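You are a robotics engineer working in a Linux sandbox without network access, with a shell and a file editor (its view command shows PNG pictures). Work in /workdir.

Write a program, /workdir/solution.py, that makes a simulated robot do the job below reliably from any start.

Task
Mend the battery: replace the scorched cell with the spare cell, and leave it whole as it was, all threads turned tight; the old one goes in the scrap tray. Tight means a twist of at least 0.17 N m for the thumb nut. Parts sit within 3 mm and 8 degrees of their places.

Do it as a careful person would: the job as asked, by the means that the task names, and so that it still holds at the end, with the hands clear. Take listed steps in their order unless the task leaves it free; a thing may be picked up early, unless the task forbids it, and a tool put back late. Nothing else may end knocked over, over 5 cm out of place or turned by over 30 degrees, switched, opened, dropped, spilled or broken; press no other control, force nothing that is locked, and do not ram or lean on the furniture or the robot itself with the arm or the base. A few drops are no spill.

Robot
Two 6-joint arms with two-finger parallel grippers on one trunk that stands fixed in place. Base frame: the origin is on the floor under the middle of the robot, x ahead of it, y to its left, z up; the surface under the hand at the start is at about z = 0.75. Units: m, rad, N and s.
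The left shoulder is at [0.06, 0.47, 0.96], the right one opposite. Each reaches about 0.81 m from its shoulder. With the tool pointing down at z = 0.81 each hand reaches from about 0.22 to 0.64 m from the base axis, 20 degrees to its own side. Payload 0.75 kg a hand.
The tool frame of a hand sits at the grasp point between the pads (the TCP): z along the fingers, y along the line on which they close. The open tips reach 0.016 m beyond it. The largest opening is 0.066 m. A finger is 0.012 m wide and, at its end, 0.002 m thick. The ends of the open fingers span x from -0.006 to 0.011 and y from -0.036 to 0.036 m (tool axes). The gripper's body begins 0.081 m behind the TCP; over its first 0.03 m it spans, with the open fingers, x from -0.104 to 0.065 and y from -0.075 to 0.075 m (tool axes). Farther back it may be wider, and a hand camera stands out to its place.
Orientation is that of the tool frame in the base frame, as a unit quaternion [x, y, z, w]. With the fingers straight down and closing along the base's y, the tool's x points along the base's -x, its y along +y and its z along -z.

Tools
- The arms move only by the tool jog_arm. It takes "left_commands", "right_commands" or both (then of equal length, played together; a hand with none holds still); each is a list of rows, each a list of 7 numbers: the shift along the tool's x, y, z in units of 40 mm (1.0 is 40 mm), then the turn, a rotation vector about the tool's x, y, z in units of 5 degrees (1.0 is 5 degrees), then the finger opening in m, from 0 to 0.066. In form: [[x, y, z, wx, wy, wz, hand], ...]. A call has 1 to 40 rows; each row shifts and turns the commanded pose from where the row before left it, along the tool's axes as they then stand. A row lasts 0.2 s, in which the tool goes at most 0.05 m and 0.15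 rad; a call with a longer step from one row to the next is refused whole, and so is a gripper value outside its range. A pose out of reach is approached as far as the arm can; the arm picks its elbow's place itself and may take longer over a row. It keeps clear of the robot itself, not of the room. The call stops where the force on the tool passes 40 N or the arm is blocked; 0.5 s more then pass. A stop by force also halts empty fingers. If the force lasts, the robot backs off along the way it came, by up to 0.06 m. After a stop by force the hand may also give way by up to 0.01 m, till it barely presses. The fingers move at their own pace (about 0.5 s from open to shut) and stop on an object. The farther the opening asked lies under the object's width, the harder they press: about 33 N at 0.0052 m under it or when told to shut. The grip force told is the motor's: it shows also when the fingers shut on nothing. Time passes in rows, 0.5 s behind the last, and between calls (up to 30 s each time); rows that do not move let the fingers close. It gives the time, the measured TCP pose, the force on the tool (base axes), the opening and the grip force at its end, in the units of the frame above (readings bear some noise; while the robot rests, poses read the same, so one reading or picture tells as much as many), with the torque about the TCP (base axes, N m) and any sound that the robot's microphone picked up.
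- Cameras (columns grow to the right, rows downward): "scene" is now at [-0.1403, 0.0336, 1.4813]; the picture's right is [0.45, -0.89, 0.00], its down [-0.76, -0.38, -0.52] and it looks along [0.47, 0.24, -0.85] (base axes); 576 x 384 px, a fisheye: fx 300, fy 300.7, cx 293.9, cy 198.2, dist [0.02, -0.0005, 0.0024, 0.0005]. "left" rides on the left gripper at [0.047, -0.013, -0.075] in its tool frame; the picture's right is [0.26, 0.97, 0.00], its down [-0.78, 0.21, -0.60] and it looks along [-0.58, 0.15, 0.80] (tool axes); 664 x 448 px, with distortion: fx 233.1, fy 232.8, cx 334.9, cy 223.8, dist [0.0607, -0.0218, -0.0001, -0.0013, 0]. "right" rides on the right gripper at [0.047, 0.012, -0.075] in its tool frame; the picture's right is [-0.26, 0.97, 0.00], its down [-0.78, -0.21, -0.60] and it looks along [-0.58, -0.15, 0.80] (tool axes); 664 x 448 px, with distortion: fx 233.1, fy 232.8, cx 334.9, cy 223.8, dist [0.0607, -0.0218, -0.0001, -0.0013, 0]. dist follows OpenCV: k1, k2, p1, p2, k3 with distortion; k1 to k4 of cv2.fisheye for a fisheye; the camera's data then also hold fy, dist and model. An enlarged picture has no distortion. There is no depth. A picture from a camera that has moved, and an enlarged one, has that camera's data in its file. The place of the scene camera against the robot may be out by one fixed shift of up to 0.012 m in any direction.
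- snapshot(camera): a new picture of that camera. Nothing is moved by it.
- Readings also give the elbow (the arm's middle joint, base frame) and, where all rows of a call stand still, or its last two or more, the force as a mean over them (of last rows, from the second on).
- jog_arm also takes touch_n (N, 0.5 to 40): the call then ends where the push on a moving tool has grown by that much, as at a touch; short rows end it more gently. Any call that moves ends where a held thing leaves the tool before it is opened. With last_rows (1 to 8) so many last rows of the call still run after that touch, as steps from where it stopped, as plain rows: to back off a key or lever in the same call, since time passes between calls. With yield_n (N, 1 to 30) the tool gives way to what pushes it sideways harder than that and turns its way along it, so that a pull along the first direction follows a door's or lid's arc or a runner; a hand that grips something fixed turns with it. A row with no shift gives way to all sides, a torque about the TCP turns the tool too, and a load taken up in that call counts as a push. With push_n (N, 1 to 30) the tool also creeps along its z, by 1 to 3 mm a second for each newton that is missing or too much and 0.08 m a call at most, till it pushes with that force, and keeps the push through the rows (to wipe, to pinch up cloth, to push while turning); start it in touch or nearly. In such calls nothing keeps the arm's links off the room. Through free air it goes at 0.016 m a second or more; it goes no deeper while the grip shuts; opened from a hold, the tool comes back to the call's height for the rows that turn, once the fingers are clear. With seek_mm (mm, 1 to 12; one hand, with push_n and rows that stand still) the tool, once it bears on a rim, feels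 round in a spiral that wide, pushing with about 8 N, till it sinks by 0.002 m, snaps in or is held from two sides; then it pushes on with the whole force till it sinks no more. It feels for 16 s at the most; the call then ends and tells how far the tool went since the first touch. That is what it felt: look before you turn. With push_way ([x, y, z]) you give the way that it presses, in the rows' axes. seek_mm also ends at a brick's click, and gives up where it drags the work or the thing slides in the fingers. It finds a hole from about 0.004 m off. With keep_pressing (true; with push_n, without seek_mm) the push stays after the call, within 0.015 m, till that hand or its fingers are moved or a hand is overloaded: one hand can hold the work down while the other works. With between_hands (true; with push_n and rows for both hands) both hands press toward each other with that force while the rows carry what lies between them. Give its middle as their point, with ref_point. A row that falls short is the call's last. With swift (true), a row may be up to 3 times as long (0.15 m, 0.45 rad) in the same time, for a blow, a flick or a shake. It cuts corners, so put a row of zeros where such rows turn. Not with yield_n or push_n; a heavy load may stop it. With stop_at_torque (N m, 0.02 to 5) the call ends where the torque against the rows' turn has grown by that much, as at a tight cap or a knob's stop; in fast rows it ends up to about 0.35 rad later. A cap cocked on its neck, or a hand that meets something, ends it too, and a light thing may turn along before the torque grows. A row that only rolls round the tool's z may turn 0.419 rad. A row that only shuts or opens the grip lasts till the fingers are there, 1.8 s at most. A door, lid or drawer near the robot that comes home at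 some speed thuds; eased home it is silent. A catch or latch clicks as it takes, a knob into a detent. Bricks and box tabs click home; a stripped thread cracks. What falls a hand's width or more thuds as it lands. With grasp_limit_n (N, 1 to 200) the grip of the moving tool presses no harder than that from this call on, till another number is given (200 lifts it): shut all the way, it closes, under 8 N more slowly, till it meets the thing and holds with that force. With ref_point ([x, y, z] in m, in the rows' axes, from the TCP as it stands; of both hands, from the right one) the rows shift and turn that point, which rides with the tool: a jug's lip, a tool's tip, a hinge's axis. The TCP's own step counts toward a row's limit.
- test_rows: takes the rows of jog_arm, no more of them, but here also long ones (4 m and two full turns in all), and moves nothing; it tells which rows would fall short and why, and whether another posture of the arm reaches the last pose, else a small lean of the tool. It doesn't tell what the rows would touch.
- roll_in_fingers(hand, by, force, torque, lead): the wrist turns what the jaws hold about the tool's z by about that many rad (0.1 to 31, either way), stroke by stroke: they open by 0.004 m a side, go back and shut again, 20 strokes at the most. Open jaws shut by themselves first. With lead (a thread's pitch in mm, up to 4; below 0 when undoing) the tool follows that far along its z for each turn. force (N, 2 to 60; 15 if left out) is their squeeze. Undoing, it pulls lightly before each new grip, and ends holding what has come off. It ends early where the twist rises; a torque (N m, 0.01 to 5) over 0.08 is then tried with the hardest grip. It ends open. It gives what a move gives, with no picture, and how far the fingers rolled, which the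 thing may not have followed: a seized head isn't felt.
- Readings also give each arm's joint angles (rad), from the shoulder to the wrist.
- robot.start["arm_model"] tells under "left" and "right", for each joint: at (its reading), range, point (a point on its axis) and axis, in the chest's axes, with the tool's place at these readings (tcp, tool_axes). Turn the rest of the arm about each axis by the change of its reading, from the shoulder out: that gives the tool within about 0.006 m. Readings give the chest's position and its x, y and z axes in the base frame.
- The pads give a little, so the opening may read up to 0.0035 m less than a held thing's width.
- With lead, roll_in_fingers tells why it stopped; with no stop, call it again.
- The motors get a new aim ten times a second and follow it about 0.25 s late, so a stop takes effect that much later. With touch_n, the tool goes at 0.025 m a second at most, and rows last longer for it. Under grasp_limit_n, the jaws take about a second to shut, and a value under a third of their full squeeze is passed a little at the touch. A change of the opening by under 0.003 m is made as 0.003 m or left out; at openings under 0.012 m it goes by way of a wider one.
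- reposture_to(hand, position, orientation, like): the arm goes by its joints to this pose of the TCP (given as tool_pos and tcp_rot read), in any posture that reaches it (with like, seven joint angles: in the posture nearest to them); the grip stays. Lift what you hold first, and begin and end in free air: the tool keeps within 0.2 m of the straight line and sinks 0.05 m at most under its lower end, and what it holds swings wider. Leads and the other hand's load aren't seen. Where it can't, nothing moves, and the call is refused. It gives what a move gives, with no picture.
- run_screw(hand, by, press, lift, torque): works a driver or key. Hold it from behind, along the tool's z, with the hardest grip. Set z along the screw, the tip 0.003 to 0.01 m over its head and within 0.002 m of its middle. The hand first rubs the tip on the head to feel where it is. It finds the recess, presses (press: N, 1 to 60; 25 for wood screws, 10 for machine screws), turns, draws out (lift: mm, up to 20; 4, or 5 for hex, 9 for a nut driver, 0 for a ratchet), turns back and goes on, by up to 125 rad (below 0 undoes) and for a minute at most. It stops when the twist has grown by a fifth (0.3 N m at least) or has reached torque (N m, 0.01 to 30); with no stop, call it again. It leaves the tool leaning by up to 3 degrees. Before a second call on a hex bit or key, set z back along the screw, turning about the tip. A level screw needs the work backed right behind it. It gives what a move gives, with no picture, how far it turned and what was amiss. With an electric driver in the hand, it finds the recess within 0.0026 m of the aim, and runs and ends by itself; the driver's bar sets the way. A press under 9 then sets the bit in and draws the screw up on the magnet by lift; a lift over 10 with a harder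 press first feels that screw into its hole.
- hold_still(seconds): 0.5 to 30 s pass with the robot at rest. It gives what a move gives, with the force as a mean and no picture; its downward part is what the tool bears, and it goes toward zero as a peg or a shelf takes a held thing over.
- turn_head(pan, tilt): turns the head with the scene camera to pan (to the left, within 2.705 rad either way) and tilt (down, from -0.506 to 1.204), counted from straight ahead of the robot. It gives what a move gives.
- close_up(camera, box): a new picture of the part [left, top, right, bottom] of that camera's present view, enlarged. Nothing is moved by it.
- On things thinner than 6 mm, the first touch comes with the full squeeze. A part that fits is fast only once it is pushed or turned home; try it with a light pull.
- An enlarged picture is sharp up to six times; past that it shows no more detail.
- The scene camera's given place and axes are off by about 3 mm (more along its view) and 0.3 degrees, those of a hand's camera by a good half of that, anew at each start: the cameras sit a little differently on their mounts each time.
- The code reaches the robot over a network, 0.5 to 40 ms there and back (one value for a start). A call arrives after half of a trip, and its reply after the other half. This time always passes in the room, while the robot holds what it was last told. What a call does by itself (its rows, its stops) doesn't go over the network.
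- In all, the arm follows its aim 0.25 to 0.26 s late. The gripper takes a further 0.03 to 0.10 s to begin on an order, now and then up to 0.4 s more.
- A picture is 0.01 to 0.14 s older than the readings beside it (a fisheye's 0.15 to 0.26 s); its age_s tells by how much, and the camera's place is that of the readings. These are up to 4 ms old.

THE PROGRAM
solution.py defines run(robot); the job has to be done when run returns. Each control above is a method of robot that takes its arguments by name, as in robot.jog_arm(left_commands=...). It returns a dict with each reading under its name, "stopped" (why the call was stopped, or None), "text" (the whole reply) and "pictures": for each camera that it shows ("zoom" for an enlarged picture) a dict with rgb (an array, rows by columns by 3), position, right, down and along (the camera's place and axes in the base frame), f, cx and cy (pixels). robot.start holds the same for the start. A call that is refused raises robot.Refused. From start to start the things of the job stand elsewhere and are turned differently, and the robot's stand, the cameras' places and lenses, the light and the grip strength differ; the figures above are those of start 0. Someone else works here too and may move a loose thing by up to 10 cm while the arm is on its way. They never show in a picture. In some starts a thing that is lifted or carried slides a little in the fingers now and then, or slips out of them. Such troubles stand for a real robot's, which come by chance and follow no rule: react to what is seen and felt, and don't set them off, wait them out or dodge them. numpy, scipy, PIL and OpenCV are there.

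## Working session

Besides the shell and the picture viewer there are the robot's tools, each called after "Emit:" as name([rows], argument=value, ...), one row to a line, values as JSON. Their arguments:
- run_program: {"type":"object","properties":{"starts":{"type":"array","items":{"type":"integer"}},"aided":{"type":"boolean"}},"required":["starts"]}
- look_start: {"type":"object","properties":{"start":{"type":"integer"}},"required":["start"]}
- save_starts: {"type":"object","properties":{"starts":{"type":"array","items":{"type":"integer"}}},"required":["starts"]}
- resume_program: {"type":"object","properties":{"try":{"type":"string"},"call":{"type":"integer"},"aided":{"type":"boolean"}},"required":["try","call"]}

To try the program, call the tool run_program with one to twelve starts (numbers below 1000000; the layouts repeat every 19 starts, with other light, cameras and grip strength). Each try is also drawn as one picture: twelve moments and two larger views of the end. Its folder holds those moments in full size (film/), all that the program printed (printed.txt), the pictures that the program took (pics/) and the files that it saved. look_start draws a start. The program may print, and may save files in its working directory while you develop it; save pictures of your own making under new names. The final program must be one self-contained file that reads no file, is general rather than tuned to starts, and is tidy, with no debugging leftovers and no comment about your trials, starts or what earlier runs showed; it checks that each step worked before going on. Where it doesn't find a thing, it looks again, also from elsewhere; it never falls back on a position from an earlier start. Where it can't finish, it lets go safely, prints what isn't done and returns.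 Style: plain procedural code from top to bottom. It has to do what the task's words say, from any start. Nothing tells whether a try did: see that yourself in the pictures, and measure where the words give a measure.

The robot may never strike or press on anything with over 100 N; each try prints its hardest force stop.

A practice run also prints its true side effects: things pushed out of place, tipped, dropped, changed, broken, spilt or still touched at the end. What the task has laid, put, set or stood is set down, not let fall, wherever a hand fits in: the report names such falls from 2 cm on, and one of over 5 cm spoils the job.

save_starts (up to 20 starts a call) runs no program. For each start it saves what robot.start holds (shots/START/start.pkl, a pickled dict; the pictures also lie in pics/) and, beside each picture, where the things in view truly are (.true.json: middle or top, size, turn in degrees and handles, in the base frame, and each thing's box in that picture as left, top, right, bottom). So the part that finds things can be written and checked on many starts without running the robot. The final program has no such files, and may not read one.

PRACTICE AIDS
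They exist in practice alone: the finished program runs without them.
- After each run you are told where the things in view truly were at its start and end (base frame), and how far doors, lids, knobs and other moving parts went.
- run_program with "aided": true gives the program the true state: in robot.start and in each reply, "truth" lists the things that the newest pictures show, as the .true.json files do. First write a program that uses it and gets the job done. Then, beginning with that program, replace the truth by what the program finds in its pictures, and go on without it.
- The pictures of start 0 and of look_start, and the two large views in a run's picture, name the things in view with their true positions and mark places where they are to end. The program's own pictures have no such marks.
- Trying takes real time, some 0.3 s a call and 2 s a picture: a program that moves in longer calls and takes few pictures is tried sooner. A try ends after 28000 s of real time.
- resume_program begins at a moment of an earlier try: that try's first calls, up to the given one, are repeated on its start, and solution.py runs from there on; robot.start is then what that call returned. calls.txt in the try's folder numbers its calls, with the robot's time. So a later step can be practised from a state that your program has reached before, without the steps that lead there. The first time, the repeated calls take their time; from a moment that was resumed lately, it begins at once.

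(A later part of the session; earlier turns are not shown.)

```bash
cd /workdir && cat src/c_fit.py src/d_arm.py
```

```text
# ---------------------------------------------------------------- laying the model over a picture

COLOURS = ["any", "blue", "teal", "green", "yellow", "red", "black", "brown", "white"]


def ramp(v, low, high):
    return np.clip((v - low) / (high - low), 0, 1)


def colour_maps(rgb):
    """How much each pixel looks like each of COLOURS, from 0 to 1."""
    hue, sat, val = cv2.split(cv2.cvtColor(rgb / np.float32(255), cv2.COLOR_RGB2HSV))
    sat = sat * val / (val + 0.04)

    def near(middle, full, none):
        return ramp(np.abs((hue - middle + 180) % 360 - 180), none, full)

    black = ramp(val, 0.42, 0.3) * ramp(sat * val, 0.13, 0.07)
    return np.stack([0 * hue,
                     near(217, 16, 28) * ramp(sat, 0.35, 0.55),
                     near(167, 13, 22) * ramp(sat, 0.17, 0.28),
                     near(126, 22, 34) * ramp(sat, 0.25, 0.4),
                     near(52, 12, 22) * ramp(sat, 0.4, 0.6),
                     near(2, 14, 26) * ramp(sat, 0.3, 0.5) * ramp(val, 0.12, 0.22),
                     black,
                     np.maximum(black, near(29, 9, 16) * ramp(sat, 0.14, 0.24) * ramp(val, 0.7, 0.6)),
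                     ramp(val, 0.35, 0.5) * ramp(sat, 0.3, 0.18)], -1)


def pixels(view, C):
    """Pixels of points given in the camera's frame."""
    depth = np.maximum(C[..., 2], 1e-4)
    x, y = C[..., 0] / depth, C[..., 1] / depth
    r2 = x * x + y * y
    if view.get("model") == "fisheye":
        r = np.sqrt(r2) + 1e-12
        a = np.arctan(r)
        s = a * (1 + sum(k * a ** (2 * i + 2) for i, k in enumerate(view["dist"]))) / r
        x, y = x * s, y * s
    elif view.get("model") == "radial":
        k1, k2, p1, p2, k3 = view["dist"]
        r2 = np.minimum(r2, 3.3)
        s = 1 + k1 * r2 + k2 * r2 ** 2 + k3 * r2 ** 3
        x, y = x * s + 2 * p1 * x * y + p2 * (r2 + 2 * x * x), y * s + p1 * (r2 + 2 * y * y) + 2 * p2 * x * y
    return np.stack([view["f"] * x + view["cx"], view.get("fy", view["f"]) * y + view["cy"]], -1)


def camera_pose(view):
    return at(view["node"]) @ view["mount"]


def project(view, X):
    return pixels(view, carry(inv(camera_pose(view)), X))


def cast(names, eye, rays):
    """What the rays meet first: its distance, its colour and its number among all pieces."""
    depth = np.full(len(rays), 9.0)
    colour = np.zeros(len(rays), int)
    which = np.full(len(rays), -1)
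    number = -1
    for name in names:
        back = inv(at(name))
        o, d = carry(back, eye), rays @ back[:3, :3].T
        for piece in WORLD[name]["shape"]:
            number += 1
            to = piece["middle"] - o
            near = np.flatnonzero(to @ to - (d @ to) ** 2 < piece["half"] @ piece["half"])
            slope = d[near] @ piece["normals"].T + 1e-12
            s = (piece["limits"] - piece["normals"] @ o) / slope
            first = np.where(slope < 0, s, -9).max(1)
            hit = (first < np.where(slope > 0, s, 9).min(1)) & (first > 0) & (first < depth[near])
            depth[near[hit]] = first[hit]
            colour[near[hit]] = COLOURS.index(piece["colour"]) if piece["colour"] in COLOURS else -1
            which[near[hit]] = number
    return depth, colour, which


def edge_points(view, used):
    """Points on the edges of the used things that this view should show, with the colours beside them."""
    names = [n for n in WORLD if WORLD[n].get("shape")]
    C = camera_pose(view)
    eye = C[:3, 3]
    X, along, owner, own = [np.zeros((0, 3))], [np.zeros((0, 3))], [], []
    number = -1
    for name in names:
        T = at(name)
        o = carry(inv(T), eye)
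        for piece in WORLD[name]["shape"]:
            number += 1
            if name not in used:
                continue
            points, tangents = piece["points"], piece["tangents"]
            if piece["sides"]:
                facing = piece["normals"][:-2] @ o > piece["limits"][:-2]
                z0, z1 = piece["z"]
                count = max(2, int((z1 - z0) / (2 * MM)))
                heights = z0 + (np.arange(count) + 0.5) * (z1 - z0) / count
                for corner in piece["ring"][facing != np.roll(facing, 1)]:
                    points = np.r_[points, np.c_[np.tile(corner, (count, 1)), heights]]
                    tangents = np.r_[tangents, np.tile(UP, (count, 1))]
            X.append(carry(T, points))
            along.append(tangents @ T[:3, :3].T)
            owner += [name] * len(points)
            own += [number] * len(points)
    X, along, owner, own = np.concatenate(X), np.concatenate(along), A(owner), A(own)
    local = carry(inv(C), X)
    u = pixels(view, local)
    height, width = view["rgb"].shape[:2]
    keep = (local[:, 2] > 0.01) & (u.min(1) > 4) & (u[:, 0] < width - 5) & (u[:, 1] < height - 5)
    keep &= np.linalg.norm(np.cross(unit(X - eye), along), axis=1) > 0.2
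    if "free" in view:
        keep[keep] = view["free"][u[keep, 1].astype(int), u[keep, 0].astype(int)] > 0
    X, along, owner, own, u = X[keep], along[keep], owner[keep], own[keep], u[keep]
    far = np.linalg.norm(X - eye, axis=1)
    across = unit(np.cross(X - eye, along))
    scale = np.linalg.norm(project(view, X + 1e-4 * across) - u, axis=1) / 1e-4
    grain = np.maximum(1, scale * 0.3 * MM)
    aside = across * (np.sqrt(grain) / scale)[:, None]
    rays = np.concatenate([unit(X + k * aside - eye) for k in (-2.5, -0.4, 0.4, 2.5)])
    depth, colour, which = (v.reshape(4, -1) for v in cast(names, eye, rays))
    glossy = A([WORLD[name]["kind"] == "cell" and view["close"] for name in owner], bool)
    keep = (colour[0] == colour[1]) & (colour[2] == colour[3]) & (colour[1] != colour[2]) & (colour.min(0) >= 0)
    keep &= ((which[1] == own) | (which[2] == own)) & (np.maximum(depth[1], depth[2]) > far - 2 * MM)
    keep &= (which[1] == own) | (depth[1] > far - 2 * MM)
    keep &= (which[2] == own) | (depth[2] > far - 2 * MM)
    return dict(glossy=glossy[keep], X=X[keep], along=along[keep], across=across[keep], owner=owner[keep], own=own[keep],
                before=colour[1, keep], after=colour[2, keep], grain=grain[keep])


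def find_edges(view, marks, reach):
    """Looks for each edge point within reach steps across its edge; gives the lines found."""
    X = marks["X"]
    u = project(view, X)
    t = unit(project(view, X + 1e-4 * marks["along"]) - u)
    n = np.c_[-t[:, 1], t[:, 0]]
    n *= np.sign(np.sum(n * (project(view, X + 1e-4 * marks["across"]) - u), 1))[:, None]
    if not len(X):
        return dict(marks, u=u, n=n, found=np.zeros(0, bool))
    pace = np.sqrt(marks["grain"])[:, None]
    steps = np.arange(-reach - 4, reach + 5)
    grid = u[:, None] + steps[None, :, None] * (pace * n)[:, None]
    strip = sum(cv2.remap(view["rgb"], np.float32(grid + k * (pace * t)[:, None]), None, cv2.INTER_LINEAR,
                          borderMode=cv2.BORDER_REPLICATE) for k in (-1, 0, 1)) / 3
    maps, rows, size = colour_maps(strip), np.arange(len(X)), 2 * reach + 1

    def sides(values):
        return [sum(values[:, k + j:k + j + size] for j in range(3)) / 3 for k in (1, 5)]

    lead = maps[rows, :, marks["before"]] - maps[rows, :, marks["after"]]
    score = np.subtract(*sides(lead)) / ((marks["before"] > 0).astype(float) + (marks["after"] > 0))[:, None]
    # A colour in deep shade passes for black too; there the darker side is the black one.
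    black, brown = COLOURS.index("black"), COLOURS.index("brown")
    darker = -np.subtract(*sides(np.log(strip.max(-1) + 10)))
    for colour, blackness, sign in zip((marks["before"], marks["after"]), sides(maps[..., black]), (1, -1)):
        score = np.maximum(score, np.isin(colour, (black, brown))[:, None] * blackness * 0.9 * np.tanh(4 * sign * darker))
    # The rim of a glossy thing mirrors what lies beyond it; there the sharpest step is the edge.
    level = np.log(strip + 10)
    step = np.linalg.norm(1.5 * (level[:, 5:-3] - level[:, 3:-5]) - 0.5 * (level[:, 7:-1] - level[:, 1:-7]), axis=-1)
    score = np.where(marks["glossy"][:, None], 0.5 * np.maximum(score, 0) + 0.8 * step / (step + 0.06), score)
    best = np.argmax(score - 0.25 * np.abs(steps[4:-4]) / max(reach, 4), 1)
    found = score[rows, best] > 0.5
    for _ in range(2):
        part = strip[rows[:, None], best[:, None] + np.arange(1, 8)]
        first, last = part[:, :2].mean(1), part[:, -2:].mean(1)
        contrast = np.sum((last - first) ** 2, 1) + 1e-6
        share = np.sum((part[:, 1:-1] - first[:, None]) * (last - first)[:, None], 2) / contrast[:, None]
        fine = np.clip(2.5 - share.sum(1), -2, 2)
        shift = best - reach + fine
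        best = np.clip(np.round(best + fine).astype(int), 0, size - 1)
    return dict(marks, u=u + shift[:, None] * pace * n, n=n, found=found & (contrast > np.where(marks["glossy"], 5, 10) ** 2))


def slopes(view, lines, free):
    """How far each edge point misses its line, in grains, and how that changes as the free things move."""
    X = np.zeros((len(lines["owner"]), 3))
    for name in set(lines["owner"]):
        mine = lines["owner"] == name
        X[mine] = carry(at(name), lines["local"][mine])
    u, n = project(view, X), lines["n"] / lines["grain"][:, None]
    miss = np.sum((u - lines["u"]) * n, 1)
    g = np.stack([np.sum((project(view, X + 1e-5 * e) - u) * n, 1) / 1e-5 for e in np.eye(3)], 1)
    J = np.zeros((len(X), 6 * len(free)))
    for k, name in enumerate(free):
        sign = np.isin(lines["owner"], riders(name)) - float(name in family(view["node"]))
        J[:, 6 * k:6 * k + 6] = sign[:, None] * np.c_[g, np.cross(X - at(name)[:3, 3], g)]
    return miss, J


def fit(views, used, free, reaches=(12, 6, 3, 3)):
    """Moves the free things till the edges of the used ones lie where the views show them.

    free gives each one's spread: three in mm and three in degrees, in the axes of what carries it.
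    Gives, for each used thing, how many of its edge points were found in place and how many were sought."""
    def carrier(name):
        return at(WORLD[name]["on"]) if WORLD[name].get("on") else np.eye(4)

    first = {name: inv(carrier(name)) @ at(name) for name in free}
    for reach in reaches:
        every = []
        for view in views:
            lines = find_edges(view, edge_points(view, used), reach)
            lines["local"] = np.zeros_like(lines["X"])
            for name in set(lines["owner"]):
                mine = lines["owner"] == name
                lines["local"][mine] = carry(inv(at(name)), lines["X"][mine])
            every.append(lines)
        for width in np.geomspace(reach, max(reach / 5, 0.7), 5):
            H, b = np.zeros((6 * len(free),) * 2), np.zeros(6 * len(free))
            for view, lines in zip(views, every):
                lines["miss"], J = slopes(view, lines, free)
                w = lines["found"] / (1 + (lines["miss"] / width) ** 2) ** 2 / max(1, width) ** 2
                H += J.T @ (J * w[:, None])
                b -= J.T @ (w * lines["miss"])
            for k, (name, spread) in enumerate(free.items()):
                T0 = carrier(name) @ first[name]
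                axes = np.kron(np.eye(2), carrier(name)[:3, :3])
                W = axes @ np.diag((A(spread) * np.repeat([MM, DEG], 3)) ** -2.0) @ axes.T
                H[6 * k:6 * k + 6, 6 * k:6 * k + 6] += W
                b[6 * k:6 * k + 6] -= W @ between(T0, at(name))
            step = np.linalg.solve(H, b).reshape(-1, 6)
            for name, d in sorted(zip(free, step), key=lambda item: -len(family(item[0]))):
                place(name, nudge(at(name), d))
    tally = {}
    for name in used:
        good = sum(np.sum((l["owner"] == name) & l["found"] & (np.abs(l["miss"]) < 1.2)) for l in every)
        tally[name] = (int(good), int(sum(np.sum(l["owner"] == name) for l in every)))
    for view, lines in zip(views, every):
        view["lines"] = lines
    return tally


# ---------------------------------------------------------------- the arms

SIDES = ("right", "left")
OTHER = {"right": "left", "left": "right"}
SHOULDER = {"left": A([0.06, 0.47, 0.96]), "right": A([0.06, -0.47, 0.96])}
UPPER_ARM, FOREARM, HAND = 0.30594, 0.3, 0.1997
LOWEST = A([-120, -40, 34, -125, 16, -169]) * DEG
HIGHEST = A([120, 76, 150, 125, 119, 169]) * DEG
OPEN = 0.066
YAWS = np.arange(-180, 180, 15) * DEG


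def tool(point, yaw, tilt=0.0, pad=(0, 0, 0)):
    """The hand over a point, with pad (mm, its own axes) on it. It leans towards yaw, its camera's far side."""
    R = about_z(yaw) @ about_y(np.pi + tilt)
    return pose(point - R @ pad * MM, R)


def forward(side, q):
    upper = about_z(q[0]) @ about_y(q[1])
    fore = upper @ about_y(q[2])
    R = fore @ about_z(q[3]) @ about_y(q[4]) @ about_z(q[5])
    return pose(SHOULDER[side] + UPPER_ARM * upper[:, 2] + FOREARM * fore[:, 2] + HAND * R[:, 2], R)


def joints(side, T):
    w = T[:3, 3] - HAND * T[:3, 2] - SHOULDER[side]
    elbow = np.arccos(np.clip((w @ w - UPPER_ARM ** 2 - FOREARM ** 2) / (2 * UPPER_ARM * FOREARM), -1, 1))
    lean = np.arctan2(np.hypot(*w[:2]), w[2]) - np.arctan2(np.sin(elbow), UPPER_ARM / FOREARM + np.cos(elbow))
    M = (about_z(heading(w)) @ about_y(lean + elbow)).T @ T[:3, :3]
    return A([heading(w), lean, elbow, heading(M[:, 2]), np.arccos(min(M[2, 2], 1)), np.arctan2(M[2, 1], -M[2, 0])])


def true_pose(side, q):
    """Where the hand truly is at these joint readings."""
    return nudge(forward(side, q + ARMS[side]["offsets"]), ARMS[side]["error"])


def joints_for(side, T):
    """The joint readings at which the hand truly is at T."""
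    return joints(side, nudge(T, -ARMS[side]["error"])) - ARMS[side]["offsets"]


def in_reach(side, T):
    q = joints_for(side, T)
    return np.all((LOWEST < q) & (q < HIGHEST))


def reading(side):
    return pose(NOW[side + "_tool_pos"], Rotation.from_quat(NOW[side + "_tcp_rot"]).as_matrix())


def note(reply):
    NOW.update(reply)
    for side in SIDES:
        place(side, true_pose(side, joints(side, reading(side))))


def calibrate(side):
    """Takes the hand's pose in the model as true, and finds the joint offsets that best explain all such poses."""
    arm, q = ARMS[side], joints(side, reading(side))
    slope = A([between(reading(side), forward(side, q + 1e-6 * e)) / 1e-6 for e in np.eye(6)]).T
    equations = np.c_[slope, np.eye(6, 3), between(reading(side), at(side))]
    arm["seen"][tuple(np.round(q / (20 * DEG)))] = equations / np.repeat([1 * MM, 0.3 * DEG], 3)[:, None]
    every = np.concatenate([*arm["seen"].values(), np.eye(9, 10) / np.repeat([2 * DEG, 8 * MM], [6, 3])[:, None]])
    arm["offsets"] = np.linalg.lstsq(every[:, :9], every[:, 9], rcond=None)[0][:6]
    arm["error"] = between(forward(side, q + arm["offsets"]), at(side))


def lag(side, q, way):
    """How far each joint stays from its command while it turns in the given way: sag and friction."""
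    out = UPPER_ARM * np.sin(q[1]) + FOREARM * np.sin(q[1] + q[2])
    friction = A([0.13, 0.35 + 1.75 * out, 0.3, 0.1, 0.17, 0.1])
    return ARMS[side]["bias"] + (A([0, 3 * out - 0.85, 0, 0, 0, 0]) - way * friction) * DEG


def play(side, rows, **options):
    """Plays rows and one at rest. Tells whether they ran to their end."""
    rows = [[*map(float, row), float(ARMS[side]["gap"])] for row in rows + [np.zeros(6)]]
    for first in range(0, len(rows), 40):
        note(NOW["robot"].jog_arm(**{side + "_commands": rows[first:first + 40]}, **options))
        if NOW["stopped"]:
            ARMS[side]["aim"] = reading(side)
            return False
    return True


def rows_to(side, q, way):
    """The rows that bring the joints to q when they turn in the given way."""
    T0, T = ARMS[side]["aim"], forward(side, q - lag(side, q, way))
    ARMS[side]["aim"] = T
    shift, spin = T[:3, 3] - T0[:3, 3], turn_of(T0[:3, :3].T @ T[:3, :3])
    count = int(max(np.linalg.norm(shift) / 0.048, np.linalg.norm(spin) / 0.147)) + 1
    return [np.r_[shift @ T0[:3, :3] @ turn(spin * k / count) / 0.04, spin / (5 * DEG)] / count for k in range(count)]


def line(side, q0, q1, pace):
    """Joint angles along the straight line from q0 to q1, the wrist rolling within its range."""
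    T0, T1 = forward(side, q0), forward(side, q1)
    shift, spin = T1[:3, 3] - T0[:3, 3], np.cross(T0[:3, 2], T1[:3, 2])
    spin = unit(spin) * np.arctan2(np.linalg.norm(spin), T0[:3, 2] @ T1[:3, 2])
    count = int(max(np.linalg.norm(shift) / pace, np.hypot(np.linalg.norm(spin), q1[5] - q0[5]) / 0.125)) + 1
    return [np.r_[joints(side, pose(T0[:3, 3] + s * shift, turn(s * spin) @ T0[:3, :3]))[:5],
                  q0[5] + s * (q1[5] - q0[5])] for s in np.arange(1, count + 1) / count]


def path(side, goals, pace):
    steps = [joints(side, reading(side))]
    for goal in goals:
        steps += line(side, steps[-1], joints_for(side, goal), pace)
    return steps


def move(side, *goals, pace=0.025, touching=False, **options):
    """Takes the hand through the goals, making up for the joints' lag, which it learns in free air."""
    steps = path(side, goals, pace)
    rows, way = [], np.zeros(6)
    for before, q in zip(steps, steps[1:]):
        way = np.clip(way + (q - before) / (0.1 * DEG), -1, 1)
        rows += rows_to(side, q, way)
    done = play(side, rows, **options)
    if done and not touching:
        ARMS[side]["bias"] += np.clip(0.4 * (joints(side, reading(side)) - steps[-1]), -0.5 * DEG, 0.5 * DEG)
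    return done


def settle(side, T, across=0.7, along=1.5, tries=6):
    """Moves to T till the hand is within so many mm of it, across and along the upright."""
    for _ in range(tries):
        miss = between(at(side), T)
        if np.hypot(*miss[:2]) < across * MM and abs(miss[2]) < along * MM and np.linalg.norm(miss[3:]) < 0.8 * DEG:
            break
        move(side, T, pace=0.01)


def rest(side, down=0.0):
    """Takes the strain off the joints, so that they stay where they are or only lean down by so much."""
    play(side, rows_to(side, joints_for(side, above(at(side), -down)), 0))


def roll(side, angle, step=0.41, **options):
    """Rolls the hand, which points down, about itself: anticlockwise from above."""
    count = int(abs(angle) / step) + 1
    ARMS[side]["aim"] = ARMS[side]["aim"] @ pose(R=about_z(-angle))
    return play(side, [A([0, 0, 0, 0, 0, -angle / count / (5 * DEG)])] * count, **options)


def grip(side, gap):
    ARMS[side]["gap"] = gap
    play(side, [])
    return NOW[side + "_finger_gap"]
```

```bash
cd /workdir && cat src/e_room.py src/f_see.py
```

```text
# ---------------------------------------------------------------- keeping clear

# Cross sections (z, x from, x to, y from, y to) in mm: a finger from its inner face, and the parts of the body.
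FINGER = [(16, -3, 10, 0, 3), (-8, -10, 15, 0, 13), (-25, -16, 25, 0, 22), (-45, -20, 31, 0, 27), (-81, -20, 25, 0, 27)]
BODY = [[(-81, -35, 35, -75, 75), (-112, -35, 35, -75, 75)], [(-81, -104, 65, -28, 28), (-140, -104, 40, -28, 28)],
        [(-63, 35, 60, -25, 25), (-81, 35, 60, -25, 25)], [(-112, -40, 40, -40, 40), (-230, -40, 40, -40, 40)]]
MARGINS = A([[-80, -25, 0], [12, 9, 4]]) * MM  # the room that the hand needs, by the place along it


def skin(sections, spacing):
    """Points on the surface through these cross sections."""
    points = []
    for first, last in zip(A(sections, float), A(sections[1:], float)):
        for z, x0, x1, y0, y1 in np.linspace(first, last, int(abs(last[0] - first[0]) / spacing) + 2):
            xs, ys = (np.linspace(a, b, int((b - a) / spacing) + 2) for a, b in ((x0, x1), (y0, y1)))
            points += [(x, y, z) for x in xs for y in ys if z == sections[0][0] or x in (x0, x1) or y in (y0, y1)]
    return A(points) * MM


FINGER_SKIN = skin(FINGER, 9)
BODY_SKIN = np.concatenate([skin(part, 18) for part in BODY])


def fingers(gap):
    one = FINGER_SKIN + [0, gap / 2, 0]
    return np.r_[one, one * [1, -1, 1]]


def outline(name):
    """Points on a thing and on what rides on it, in its own frame."""
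    points = [np.zeros((0, 3))]
    for other in riders(name):
        for piece in WORLD[other].get("shape", []):
            rim = piece["points"][::2, :2]
            heights = np.linspace(*piece["z"], int(piece["half"][2] / (5 * MM)) + 2)
            points += [carry(inv(at(name)) @ at(other), np.c_[rim, np.full(len(rim), z)]) for z in heights]
    return np.concatenate(points)


def distance(X, skip=()):
    """How near each point comes to the things that stand about or to the space under them."""
    nearest = np.full(len(X), 1.0)
    low, high = X.min(0), X.max(0)
    for name, thing in WORLD.items():
        if name in skip or family(name)[-1] in SIDES:
            continue
        for piece in thing.get("shape", []) + thing.get("solid", []):
            middle = carry(thing["T"], piece["middle"])
            if piece["half"].min() < 0.1 * MM or \
                    np.linalg.norm(middle - np.clip(middle, low, high)) > np.linalg.norm(piece["half"]) + 0.04:
                continue
            out = np.abs((X - middle) @ thing["T"][:3, :3]) - piece["half"]
            if abs(thing["T"][2, 2]) > 0.99:
                out[X[:, 2] < middle[2], 2] = 0
            flat = np.linalg.norm(np.maximum(out[:, :2] + piece["r"], 0), axis=1) - piece["r"]
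            nearest = np.minimum(nearest, np.hypot(np.maximum(flat, 0), np.maximum(out[:, 2], 0)))
    return nearest


def room(X, skip=()):
    return min(distance(X, skip).min(), X[:, 2].min() - TABLE_TOP)


def crowding(side, T, gap, skip=()):
    """How hemmed in the hand is at T, the things to skip aside; infinite if it has no room or does not reach."""
    if not in_reach(side, T) or joints_for(side, above(T, 0.04))[2] < 22 * DEG:
        return np.inf
    points = np.r_[BODY_SKIN, fingers(gap)]
    X = carry(above(T, 0.003), points)
    spare = np.minimum(distance(X, skip), X[:, 2] - TABLE_TOP) - np.interp(points[:, 2], *MARGINS)
    return 0.005 / (spare[points[:, 2] < -0.01].min() + 0.002) if spare.min() > 0 else np.inf


def strain(side, T):
    """How awkward a pose is for an arm: a leaning hand, a stretched elbow, a straight or twisted wrist."""
    q = joints_for(side, T)
    if not np.all((LOWEST < q) & (q < HIGHEST)):
        return np.inf
    return (np.arccos(min(-T[2, 2], 1)) / (30 * DEG) + max(0, 55 - q[2] / DEG) / 15 + max(0, 30 - q[4] / DEG) / 15
            + (q[3] ** 2 + q[5] ** 2) / 6)


def travel(side, goal):
    """Takes the hand up, over and down to the goal, no higher than it and its load need."""
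    X = np.r_[BODY_SKIN, fingers(NOW[side + "_finger_gap"]), fingers(ARMS[side]["gap"]), outline(side)]
    for height in np.arange(0, 0.32, 0.02):
        level = min(at(side)[2, 3], goal[2, 3]) + height
        tops = [pose([*T[:2, 3], max(level, T[2, 3])], T[:3, :3]) for T in (at(side), goal)]
        tops = [drawn_in(side, T) for T in tops]
        steps = line(side, joints_for(side, tops[0]), joints_for(side, tops[1]), 0.015)
        if all(room(carry(true_pose(side, q), X)) > 0.018 for q in steps):
            if not move(side, tops[0], tops[0], tops[1], tops[1], goal):
                raise Mishap(f"the {side} arm was stopped on its way: {NOW['stopped']}")
            return
    raise RuntimeError(f"the {side} hand has no free way")


def drawn_in(side, T):
    """T, brought towards the shoulder if the arm would be stretched out there."""
    while joints_for(side, T)[2] < 22 * DEG:
        T = pose(T[:3, 3] + 0.005 * unit((SHOULDER[side] - T[:3, 3]) * [1, 1, 0]), T[:3, :3])
    return T


def parked(side, swing=35 * DEG):
    yaw = swing if side == "right" else -swing
    return tool(SHOULDER[side] + about_z(yaw) @ [0.24, 0, 0.13], yaw)


def park(side):
    if np.linalg.norm(at(side)[:3, 3] - parked(side)[:3, 3]) > 0.03:
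        travel(side, parked(side))


# ---------------------------------------------------------------- looking

# Corners of a finger's rubber face (mm, from its inner side), and the edges between them that show clearly.
FINGER_CORNERS = A([[8.63, 0.6, 16.91], [-1.3, 0.22, 15.95], [-17.34, 4.46, -30], [13.6, 11.61, -8]])
FINGER_EDGES = [(0, 1, 0.15, 0.85, 8), (1, 2, 0.05, 0.95, 20), (0, 3, 0.1, 0.95, 20)]

# How far a pose may be off: three spreads in mm and three in degrees.
ON_A_SURFACE = [5, 5, 0.01, 0.01, 0.01, 5]
LYING = [5, 5, 1.5, 2, 2, 5]
IN_THE_PACK = [0.3, 0.3, 1, 0.3, 0.3, 0.3]
IN_HAND = [2, 0.5, 2, 1.5, 4, 1.5]
STILL_IN_HAND = [2, 0.5, 0.15, 1.5, 4, 1.5]
HAND_SPREAD = [6, 6, 6, 3, 3, 3]
SCENE_SPREAD = [0.01, 0.01, 8, 0.2, 0.2, 0.01]
FAR, NEAR, CLOSE = (32, 24, 12, 6, 3, 3), (14, 7, 3, 3), (6, 3, 3)

PLAN_STEP = 0.002
PLAN = np.stack(np.meshgrid(np.arange(0.1, 0.8, PLAN_STEP), np.arange(-0.55, 0.65, PLAN_STEP), indexing="ij"), -1)


def white_balance(rgb):
    """The gains that make the table, the largest light thing in view, look as it should."""
    light = rgb[rgb.max(-1) < 252] + 1.0
    light = light[light.min(1) >= np.percentile(light.min(1), 80)]
    return np.float32([1.03, 1, 0.97] / np.median(light / light.mean(1, keepdims=True), 0))


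def beside_fingers(view, gap):
    """The part of a hand camera's picture that its fingers leave free."""
    free = np.ones(view["rgb"].shape[:2], np.uint8)
    for sign in (-1, 1):
        for pair in zip(FINGER, FINGER[1:]):
            X = (skin(pair, 9) + [0, gap / 2 - 0.5 * MM, 1.5 * MM]) * [1, sign, 1]
            C = carry(inv(view["mount"]), X)
            u = np.clip(pixels(view, C[C[:, 2] > 0.005]), -20000, 20000)
            cv2.fillConvexPoly(free, cv2.convexHull(u.astype(np.int32)), 0)
    return free


def true_mount(view, gap):
    """Where a hand camera sits on its hand, from where it shows the fingers' edges."""
    X, along = [], []
    for sign in (1, -1):
        corners = (FINGER_CORNERS * MM + [0, gap / 2, 0]) * [1, sign, 1]
        for a, b, first, last, count in FINGER_EDGES:
            X += [corners[a] + s * (corners[b] - corners[a]) for s in np.linspace(first, last, count)]
            along += [unit(corners[b] - corners[a])] * count
    X, along = A(X), A(along)
    inside = np.c_[np.full(len(X), 0.003), np.sign(X[:, 1]) * (gap / 2 + 0.004), np.full(len(X), -0.005)]
    across = unit(np.cross(X - view["mount"][:3, 3], along))
    across *= np.sign(np.sum(across * (X - inside), 1))[:, None]
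    marks = dict(X=X, local=X, along=along, across=across, owner=np.full(len(X), "fingers"),
                 before=np.full(len(X), COLOURS.index("black")), after=np.zeros(len(X), int), grain=np.ones(len(X)),
                 glossy=np.zeros(len(X), bool))
    WORLD.update(lens=dict(T=view["mount"]), fingers=dict(T=pose()))
    loose = dict(view, node="lens", mount=pose())
    W = np.diag(np.repeat([1.5 * MM, 0.15 * DEG], 3) ** -2.0)
    for reach in (14, 8, 3, 3):
        lines = find_edges(loose, marks, reach)
        for width in np.geomspace(reach, 0.4, 6):
            miss, J = slopes(loose, lines, ["lens"])
            w = 4 * lines["found"] / (1 + (miss / width) ** 2) ** 2
            pull = J.T @ (w * miss) + W @ between(view["mount"], at("lens"))
            place("lens", nudge(at("lens"), -np.linalg.solve(J.T @ (J * w[:, None]) + W, pull)))
    del WORLD["fingers"]
    return WORLD.pop("lens")["T"]


def as_view(camera, view):
    axes = Rotation.from_matrix(A([view["right"], view["down"], view["along"]], float).T).as_matrix()
    gain = NOW.setdefault(camera + " balance", white_balance(view["rgb"]))
    view = dict(view, node=camera, rgb=view["rgb"] * gain, close=False)
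    if camera == "scene":
        WORLD.setdefault("scene", dict(T=pose(view["position"])))
        return dict(view, mount=pose(R=axes))
    arm, gap = ARMS[camera], NOW[camera + "_finger_gap"]
    if arm["mount"] is None:
        arm["mount"] = true_mount(dict(view, mount=inv(reading(camera)) @ pose(view["position"], axes)), gap)
    view["mount"] = arm["mount"]
    view["free"] = beside_fingers(view, gap)
    return view


def picture(camera):
    NOW[camera + " view"] = as_view(camera, NOW["robot"].snapshot(camera=camera)["pictures"][camera])
    return NOW[camera + " view"]


def close_up(camera, X, half):
    """An enlarged picture round the point X, of at least so many metres each way."""
    view = NOW[camera + " view"]
    height, width = view["rgb"].shape[:2]
    ways = camera_pose(view)[:3, :2].T * half
    size = np.abs(project(view, X + ways) - project(view, X - ways)).max() / 2
    size = np.clip(size, 32, height / 2 - 1) * A([1 if camera == "scene" else width / height, 1])
    middle = np.clip(project(view, X), size, [width, height] - size)
    box = [int(b) for b in (*(middle - size), *(middle + size))]
    return as_view(camera, NOW["robot"].close_up(camera=camera, box=box)["pictures"]["zoom"])


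def things():
    return [name for name in WORLD if WORLD[name].get("shape")]


def shown(count, least=12):
    """Whether enough of a thing's edges were found where the model has them."""
    return count[0] >= max(least, 0.6 * count[1])


def spread(name):
    on = WORLD[name]["on"]
    if on:
        return IN_HAND if on in SIDES else IN_THE_PACK
    return LYING if abs(at(name)[2, 2]) < 0.7 else ON_A_SURFACE


def look(side, free=None, zoom=(), reaches=NEAR):
    """Corrects the poses of the hand, of the loose things in view and of the free ones by the hand's camera.

    zoom gives points to enlarge. Tells for each thing how many edge points were found, and how many sought."""
    views = [dict(picture(side), close=True)]
    roots = [family(name)[-1] for name in edge_points(views[0], things())["owner"]]
    loose = {name: spread(name) for name in things() if name != "mat" and roots.count(name) > 40}
    free = {side: HAND_SPREAD, **loose, **(free or {})}
    tally = fit(views, things(), free, reaches)
    if len(zoom):
        views += [dict(close_up(side, X, 0.025), close=True) for X in zoom]
        tally = fit(views, things(), free, (6, 3, 3))
    calibrate(side)
    return tally


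def from_above(view, z):
    """The picture laid on the plan of the table at the height z, and the points of that plan."""
    X = np.dstack([PLAN, np.full(PLAN.shape[:2], z)])
    return cv2.remap(view["rgb"], np.float32(project(view, X)), None, cv2.INTER_LINEAR, borderValue=(-1, -1, -1)), X


def patches(view, colour, z, areas, but=()):
    """Middles and directions of the patches of a colour that no known thing explains, the largest first."""
    rgb, X = from_above(view, z)
    mask = (colour_maps(np.maximum(rgb, 0))[..., COLOURS.index(colour)] > 0.5) & (rgb[..., 0] >= 0)
    eye = camera_pose(view)[:3, 3]
    known = cast([name for name in things() if name not in but], eye, unit(X[mask] - eye))[1]
    mask[mask] = known != COLOURS.index(colour)
    mask = cv2.morphologyEx(np.uint8(mask), cv2.MORPH_OPEN, np.ones((2, 2)), anchor=(0, 0))
    count, labels = cv2.connectedComponents(cv2.dilate(mask, np.ones((max(3, int(areas[0] ** 0.5 / 8)),) * 2)))
    found = []
    for k in range(1, count):
        points = PLAN[(labels == k) & (mask > 0)]
        area = len(points) * PLAN_STEP ** 2 / MM ** 2
        if areas[0] < area < areas[1]:
            middle, size, angle = cv2.minAreaRect(np.float32(points))
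            found.append((area, A([*middle, z]), angle * DEG + (size[0] < size[1]) * np.pi / 2))
    return [item[1:] for item in sorted(found, key=lambda item: -item[0])]


def best_guess(views, name, guesses, reaches=FAR):
    """Tries the guessed poses of a thing on the pictures and keeps the best. Tells whether that one is shown."""
    results = [(-np.inf, at(name), (0, 0))]
    for T in guesses:
        place(name, T)
        count = np.sum(list(fit(views, riders(name), {name: spread(name)}, reaches).values()), 0)
        results.append((3 * count[0] - 2 * count[1], at(name), count))
    _, T, count = max(results, key=lambda result: result[0])
    place(name, T if shown(count) else NOWHERE)
    return shown(count)
```

```bash
cd /workdir && cat src/g_survey.py src/h_plan.py
```

```text
# ---------------------------------------------------------------- finding the things

# The colour by which each kind of thing is sought, the height at which it shows, and its area there (mm2).
SIGNS = {"mat": ("teal", MAT_TOP, (15000, 80000)), "holder": ("blue", 0.81, (2500, 30000)),
         "tray": ("red", 0.77, (5000, 20000)), "lid": ("blue", 0.765, (3000, 14000)),
         "nut": ("black", 0.765, (200, 1100)), "cell": (None, 0.762, (150, 2500))}


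def surface(p):
    """The height of what a thing at p rests on."""
    for name in ("tray", "mat"):
        if name in WORLD:
            floor = WORLD[name]["shape"][0]
            if np.all(np.abs(carry(inv(at(name)), p)[:2]) < floor["half"][:2]):
                return at(name)[2, 3] + floor["z"][1]
    return TABLE_TOP


def resting(p, direction=0.0, height=0.0, lean=0.0):
    return pose([p[0], p[1], surface([*p[:2], 0]) + height * MM], about_z(direction) @ about_y(lean))


def standing(p, lean=0.0):
    return resting(p, 0, CELL_LENGTH / 2, lean)


def lying(p, direction):
    return resting(p, direction, CELL_RADIUS, np.pi / 2)


def guesses(name, view, middle, direction):
    """The poses in which a thing might make a patch with this middle and direction."""
    kind = WORLD[name]["kind"]
    both = (direction, direction + np.pi)
    across = heading(np.sign(np.sin(direction)) * A([np.sin(direction), -np.cos(direction)]))
    if kind == "cell":
        eye = camera_pose(view)[:3, 3]
        foot = middle + (eye - middle) * 0.022 / (eye - middle)[2]
        return [standing(foot), standing(foot, np.pi)] + [lying(middle, way) for way in both]
    if kind == "mat":
        return [pose(middle, about_z(way + np.pi / 2)) for way in both]
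    if kind == "tray":
        return [pose([*middle[:2], TABLE_TOP], about_z(direction))]
    return [resting(middle, across + flip) for flip in ((0, np.pi) if kind == "lid" else (0,))]


def search(view, name):
    """Tries the patches in a picture that might be the thing. Tells whether one is."""
    colour, height, areas = SIGNS[WORLD[name]["kind"]]
    found = patches(view, colour or WORLD[name]["shape"][0]["colour"], height, areas, but=riders(name))
    for middle, direction in found[:6]:
        views = [view if areas[1] > 5000 else close_up(view["node"], middle, 0.07)]
        if best_guess(views, name, guesses(name, view, middle, direction)):
            return True
    return False


def overview():
    for side in SIDES:
        park(side)
    picture("scene")
    return close_up("scene", carry(at("mat"), [0, 0.11, 0]), 0.37)


def look_over(side, x, y):
    """Looks down from high over a point of the mat, if that hand gets there."""
    point = carry(at("mat"), [x, y, 0.2])
    T = min((tool(point, yaw, tilt) for yaw in YAWS for tilt in (0, -30 * DEG)), key=lambda T: strain(side, T))
    if crowding(side, T, OPEN) == np.inf:
        return False
    park(OTHER[side])
    travel(side, T)
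    return shown(look(side, reaches=FAR)["mat"])


def outlooks():
    """Pictures of the work place, each from another side."""
    yield overview()
    for side in SIDES:
        for x, y in ((-0.05, 0), (0.1, 0), (-0.05, 0.25), (0.1, 0.25)):
            if not load(side) and look_over(side, x, y):
                yield NOW[side + " view"]


def lose(name):
    WORLD[name]["on"] = None
    place(name, NOWHERE)


def in_its_seat(view, name):
    """Whether a thing that has a seat in the pack is there."""
    seat = WORLD[name].get("seat")
    if seat is None:
        return False
    WORLD[name]["on"] = "holder"
    T = at("holder") @ seat
    if not best_guess([close_up(view["node"], T[:3, 3], 0.07)], name, [T], NEAR):
        lose(name)
    return bool(WORLD[name]["on"])


def find(name, first_view):
    lose(name)
    if not any(search(view, name) or in_its_seat(view, name) for view in chain([first_view], outlooks())):
        raise RuntimeError(f"the {name} was not found")


def map_free_space(view):
    """Notes for each point of the plan how far the bare mat or the bare table reaches round it."""
    rgb, X = from_above(view, MAT_TOP)
    out = (np.abs(carry(inv(at("mat")), X))[..., :2] - MAT[0]["half"][:2]).max(-1)
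    mat = (colour_maps(np.maximum(rgb, 0))[..., COLOURS.index("teal")] > 0.5) & (out < 0)
    shade = rgb / np.median(rgb[(out > 0.01) & (out < 0.04)], 0)
    table = (np.ptp(shade, axis=-1) < 0.12) & (np.abs(shade.mean(-1) - 1) < 0.25) & (out > 0) & (out < 0.2)
    NOW["free"] = PLAN_STEP * sum(cv2.distanceTransform(np.uint8(bare), cv2.DIST_L2, 5) for bare in (mat, table))


def stays(view, name):
    """Whether the scene camera shows a thing about where the model has it. If not quite, the model follows."""
    was = at(name)
    if was[2, 3] > 2:
        return False
    if WORLD[name]["kind"] in ("nut", "cell"):
        view = close_up("scene", was[:3, 3], 0.07)
    there = best_guess([view], name, [was], NEAR)
    if there and np.abs(carry(at(name), outline(name)) - carry(was, outline(name))).max() < 0.005:
        place(name, was)
    return there


def survey():
    """Checks that the loose things are where they were, and searches for those that are not."""
    view = overview()
    lost = [name for name in things() if not WORLD[name]["on"] and not stays(view, name)]
    for name in lost:
        find(name, view)
    if "holder" in lost:
        NOW["home"] = at("holder")
    map_free_space(view)


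def add(name, kind, shape, on=None, T=None):
    WORLD[name] = dict(kind=kind, shape=shape, on=on, T=at(on) @ T if on else NOWHERE)


def in_pack(y, z, lean=0.0):
    return pose(A([0, y, z]) * MM, about_y(lean))


def in_slot(k):
    """A cell in a slot, from the red post on; plus and minus point up by turns, as the labels say."""
    return in_pack(SLOTS[k], SLOT_FLOOR + CELL_LENGTH / 2, np.pi * (k % 2))


def begin(robot):
    """Takes both hands up and aside, out of the scene camera's way."""
    NOW.update(robot.start, robot=robot)
    for side in SIDES:
        WORLD[side] = dict(T=reading(side))
        ARMS[side] = dict(aim=reading(side), gap=OPEN, mount=None, seen={},
                          offsets=np.zeros(6), error=np.zeros(6), bias=np.zeros(6))
    for side in SIDES:
        high = pose([*at(side)[:2, 3], parked(side)[2, 3]], at(side)[:3, :3])
        move(side, drawn_in(side, high), parked(side))


def find_all():
    add("mat", "mat", MAT)
    for pan in (0.0, 0.5, -0.5):
        note(NOW["robot"].turn_head(pan=pan, tilt=0.95))
        WORLD.pop("scene", None)
        if search(picture("scene"), "mat"):
            break
    else:
        raise RuntimeError("the mat was not found")
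    view = overview()
    fit([view], ["mat"], {"mat": ON_A_SURFACE, "scene": SCENE_SPREAD})
    WORLD["surroundings"] = dict(T=at("mat"), solid=SURROUNDINGS)
    add("holder", "holder", HOLDER)
    for k, name in enumerate(CELLS):
        add(name, "cell", cell_shape(), "holder", in_slot(k))
    add("board", "lid", BOARD, "holder", in_pack(0, POST_TOP))
    add("cover", "cover", COVER, "board", in_pack(0, 2))
    for name, y in NUTS.items():
        add(name, "nut", NUT, "holder", in_pack(y, COVER_TOP))
    add("tray", "tray", TRAY)
    add("spare cell", "cell", cell_shape())
    for name in ("holder", "tray", "spare cell"):
        find(name, view)
    map_free_space(view)
    NOW["home"] = at("holder")
    for side, y in (("left", 0.12), ("right", -0.03)):
        if not any(look_over(side, x, y) for x in (-0.05, -0.1, 0.0)):
            raise RuntimeError(f"the {side} hand's camera does not find the mat")


# ---------------------------------------------------------------- planning how to move a thing

# Width of each kind of thing where it is held, and the opening with which the fingers go round it.
WIDTH = {"nut": 0.0245, "lid": 0.0254, "cell": 0.018}
OPENING = {"nut": 0.04, "lid": 0.042, "cell": 0.033}
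PAD = (2.5, 0, 12)
NUT_TILTS = np.array([0, -15, -20, -25, -30, -35]) * DEG


def nut_hand(T, yaw, tilt):
    return tool(carry(T, [0, 0, 9.5 * MM]), yaw, tilt, PAD if tilt else (0, 0, 11))


def turning_room(name, T):
    """The side, the lean of its hand and the range of yaws with which a nut at T is best turned."""
    options = []
    for side in SIDES:
        yaws = heading(T[:3, 3] - SHOULDER[side]) + np.arange(-162, 163, 6) * DEG
        for tilt in NUT_TILTS:
            free = [crowding(side, nut_hand(T, yaw, tilt), OPENING["nut"], [name]) < np.inf for yaw in yaws]
            steps = np.diff(np.r_[0, free, 0])
            for first, end in zip(np.flatnonzero(steps > 0), np.flatnonzero(steps < 0)):
                options.append((yaws[end - 1] - yaws[first] + 2 * tilt, side, tilt, yaws[first], yaws[end - 1]))
    if not options or max(options)[0] < -20 * DEG:
        raise RuntimeError(f"no hand has room to turn the {name}")
    return max(options)[1:]


def hands(name, T, in_the_pack):
    """The poses of a hand that holds a thing at T, each with a label for how the thing then sits in it."""
    kind, axis = WORLD[name]["kind"], T[:3, 2]
    if kind == "nut":
        return [(tilt, nut_hand(T, yaw, tilt)) for tilt in NUT_TILTS for yaw in YAWS]
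    if kind == "lid":
        return [((yaw, tilt), T @ tool(A([0, 0, 17.5 * MM]), yaw * DEG, tilt * DEG, PAD))
                for yaw in (0, 180) for tilt in (-30, -20, -10, 0, 10, 20)]
    found = []
    for tilt in np.arange(-30 if in_the_pack else -80, 31, 10) * DEG:
        for yaw in YAWS if abs(axis[2]) > 0.7 else heading(axis) + A([0, np.pi]):
            x, _, z = axis @ tool(T[:3, 3], yaw, tilt)[:3, :3]
            point = T[:3, 3] - np.clip(8 * z, -1, 1) * 0.016 * axis
            found.append((round(np.arctan2(x, z) / (10 * DEG)) % 36, tool(point, yaw, tilt, PAD)))
    return found


def ways(name, T, in_the_pack, wanted=None):
    """For each side and hold of a thing at T, the easiest pose of the hand that has room, and its cost."""
    if in_the_pack and WORLD[name]["kind"] == "nut":
        side, tilt, _, high = turning_room(name, T)
        return {(side, tilt): (0, nut_hand(T, high, tilt))} if wanted is None or (side, tilt) in wanted else {}
    options = [(strain(side, H), (side, hold), H) for hold, H in hands(name, T, in_the_pack) for side in SIDES
               if wanted is None or (side, hold) in wanted]
    found = {}
    for cost, way, H in sorted(options, key=lambda option: option[0]):
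        best = found.get(way, [np.inf])[0]
        if cost + 0.4 < best:
            cost += crowding(way[0], H, OPENING[WORLD[name]["kind"]], riders(name))
            if cost < best:
                found[way] = (cost, H)
    return found


def spots(name, rest):
    """Free places for a thing that rests as rest(point) says: the roomiest in each 3 cm square, and their costs."""
    X, size, block = outline(name), 60, 15
    R = rest(np.zeros(2))[:3, :3]
    foot = WORLD[name]["shape"][0]["points"] @ R.T
    kernel = np.zeros((2 * size + 1,) * 2, np.uint8)
    cv2.fillConvexPoly(kernel, cv2.convexHull(np.int32(np.round(foot[:, 1::-1] / PLAN_STEP) + size)), 1)
    clear = cv2.erode(NOW["free"], kernel)
    found = []
    for i in range(0, clear.shape[0], block):
        for j in range(0, clear.shape[1], block):
            part = clear[i:i + block, j:j + block]
            T = rest(PLAN[i:i + block, j:j + block].reshape(-1, 2)[part.argmax()])
            if part.max() > 0.006:
                gap = min(part.max(), room(carry(above(T, 0.03), X), riders(name)),
                          distance(carry(T, X), riders(name) + ["mat"]).min())
                far = np.linalg.norm(T[:2, 3] - at(name)[:2, 3])
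                if gap > 0.005:
                    found.append(("mat", T, 0.015 / gap + 4 * far + (surface(T[:3, 3]) < MAT_TOP - MM)))
    return sorted(found, key=lambda spot: spot[2])[:80]


def aside(name):
    """Places to put a thing down for a while."""
    if WORLD[name]["kind"] == "cell":
        return spots(name, standing) + spots(name, lambda p: standing(p, np.pi))
    return spots(name, lambda p: resting(p, heading(at(name)[:3, 0])))


def plan(name, goals):
    """The next leg on the easiest route to one of the goals (each what it rests on, a pose and a cost).

    Gives the side and hold, the hand's pose on the thing, what that is to rest on, its pose seen from there,
    and whether that is a goal."""
    on = WORLD[name]["on"]
    here = {WORLD[name]["way"]: (0, at(on))} if on in SIDES else ways(name, at(name), on == "holder")
    legs = [(here[way][0] + cost + extra, way, H, base, T, True)
            for base, T, extra in goals for way, (cost, H) in ways(name, T, base == "holder", here).items()]
    if not legs:
        onward = {}
        for base, T, extra in goals:
            for way, (cost, _) in ways(name, T, base == "holder").items():
                onward[way] = min(onward.get(way, np.inf), cost + extra)
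        for base, T, extra in aside(name):
            there = ways(name, T, False, {*here, *onward})
            remaining = min((there[way][0] + onward[way] for way in there if way in onward), default=np.inf)
            legs += [(here[way][0] + there[way][0] + extra + remaining, way, there[way][1], base, T, False)
                     for way in there if way in here and remaining < np.inf]
    if not legs:
        raise RuntimeError(f"no hand has a way to move the {name}")
    _, way, H, base, T, last = min(legs, key=lambda leg: leg[0])
    hold = inv(at(name)) @ here[way][1]
    if WORLD[name]["kind"] != "lid":
        T = T @ pose(R=about_z(heading((inv(T) @ H @ inv(hold))[:3, 0])))
    return way, hold, base, inv(at(base)) @ T, last
```

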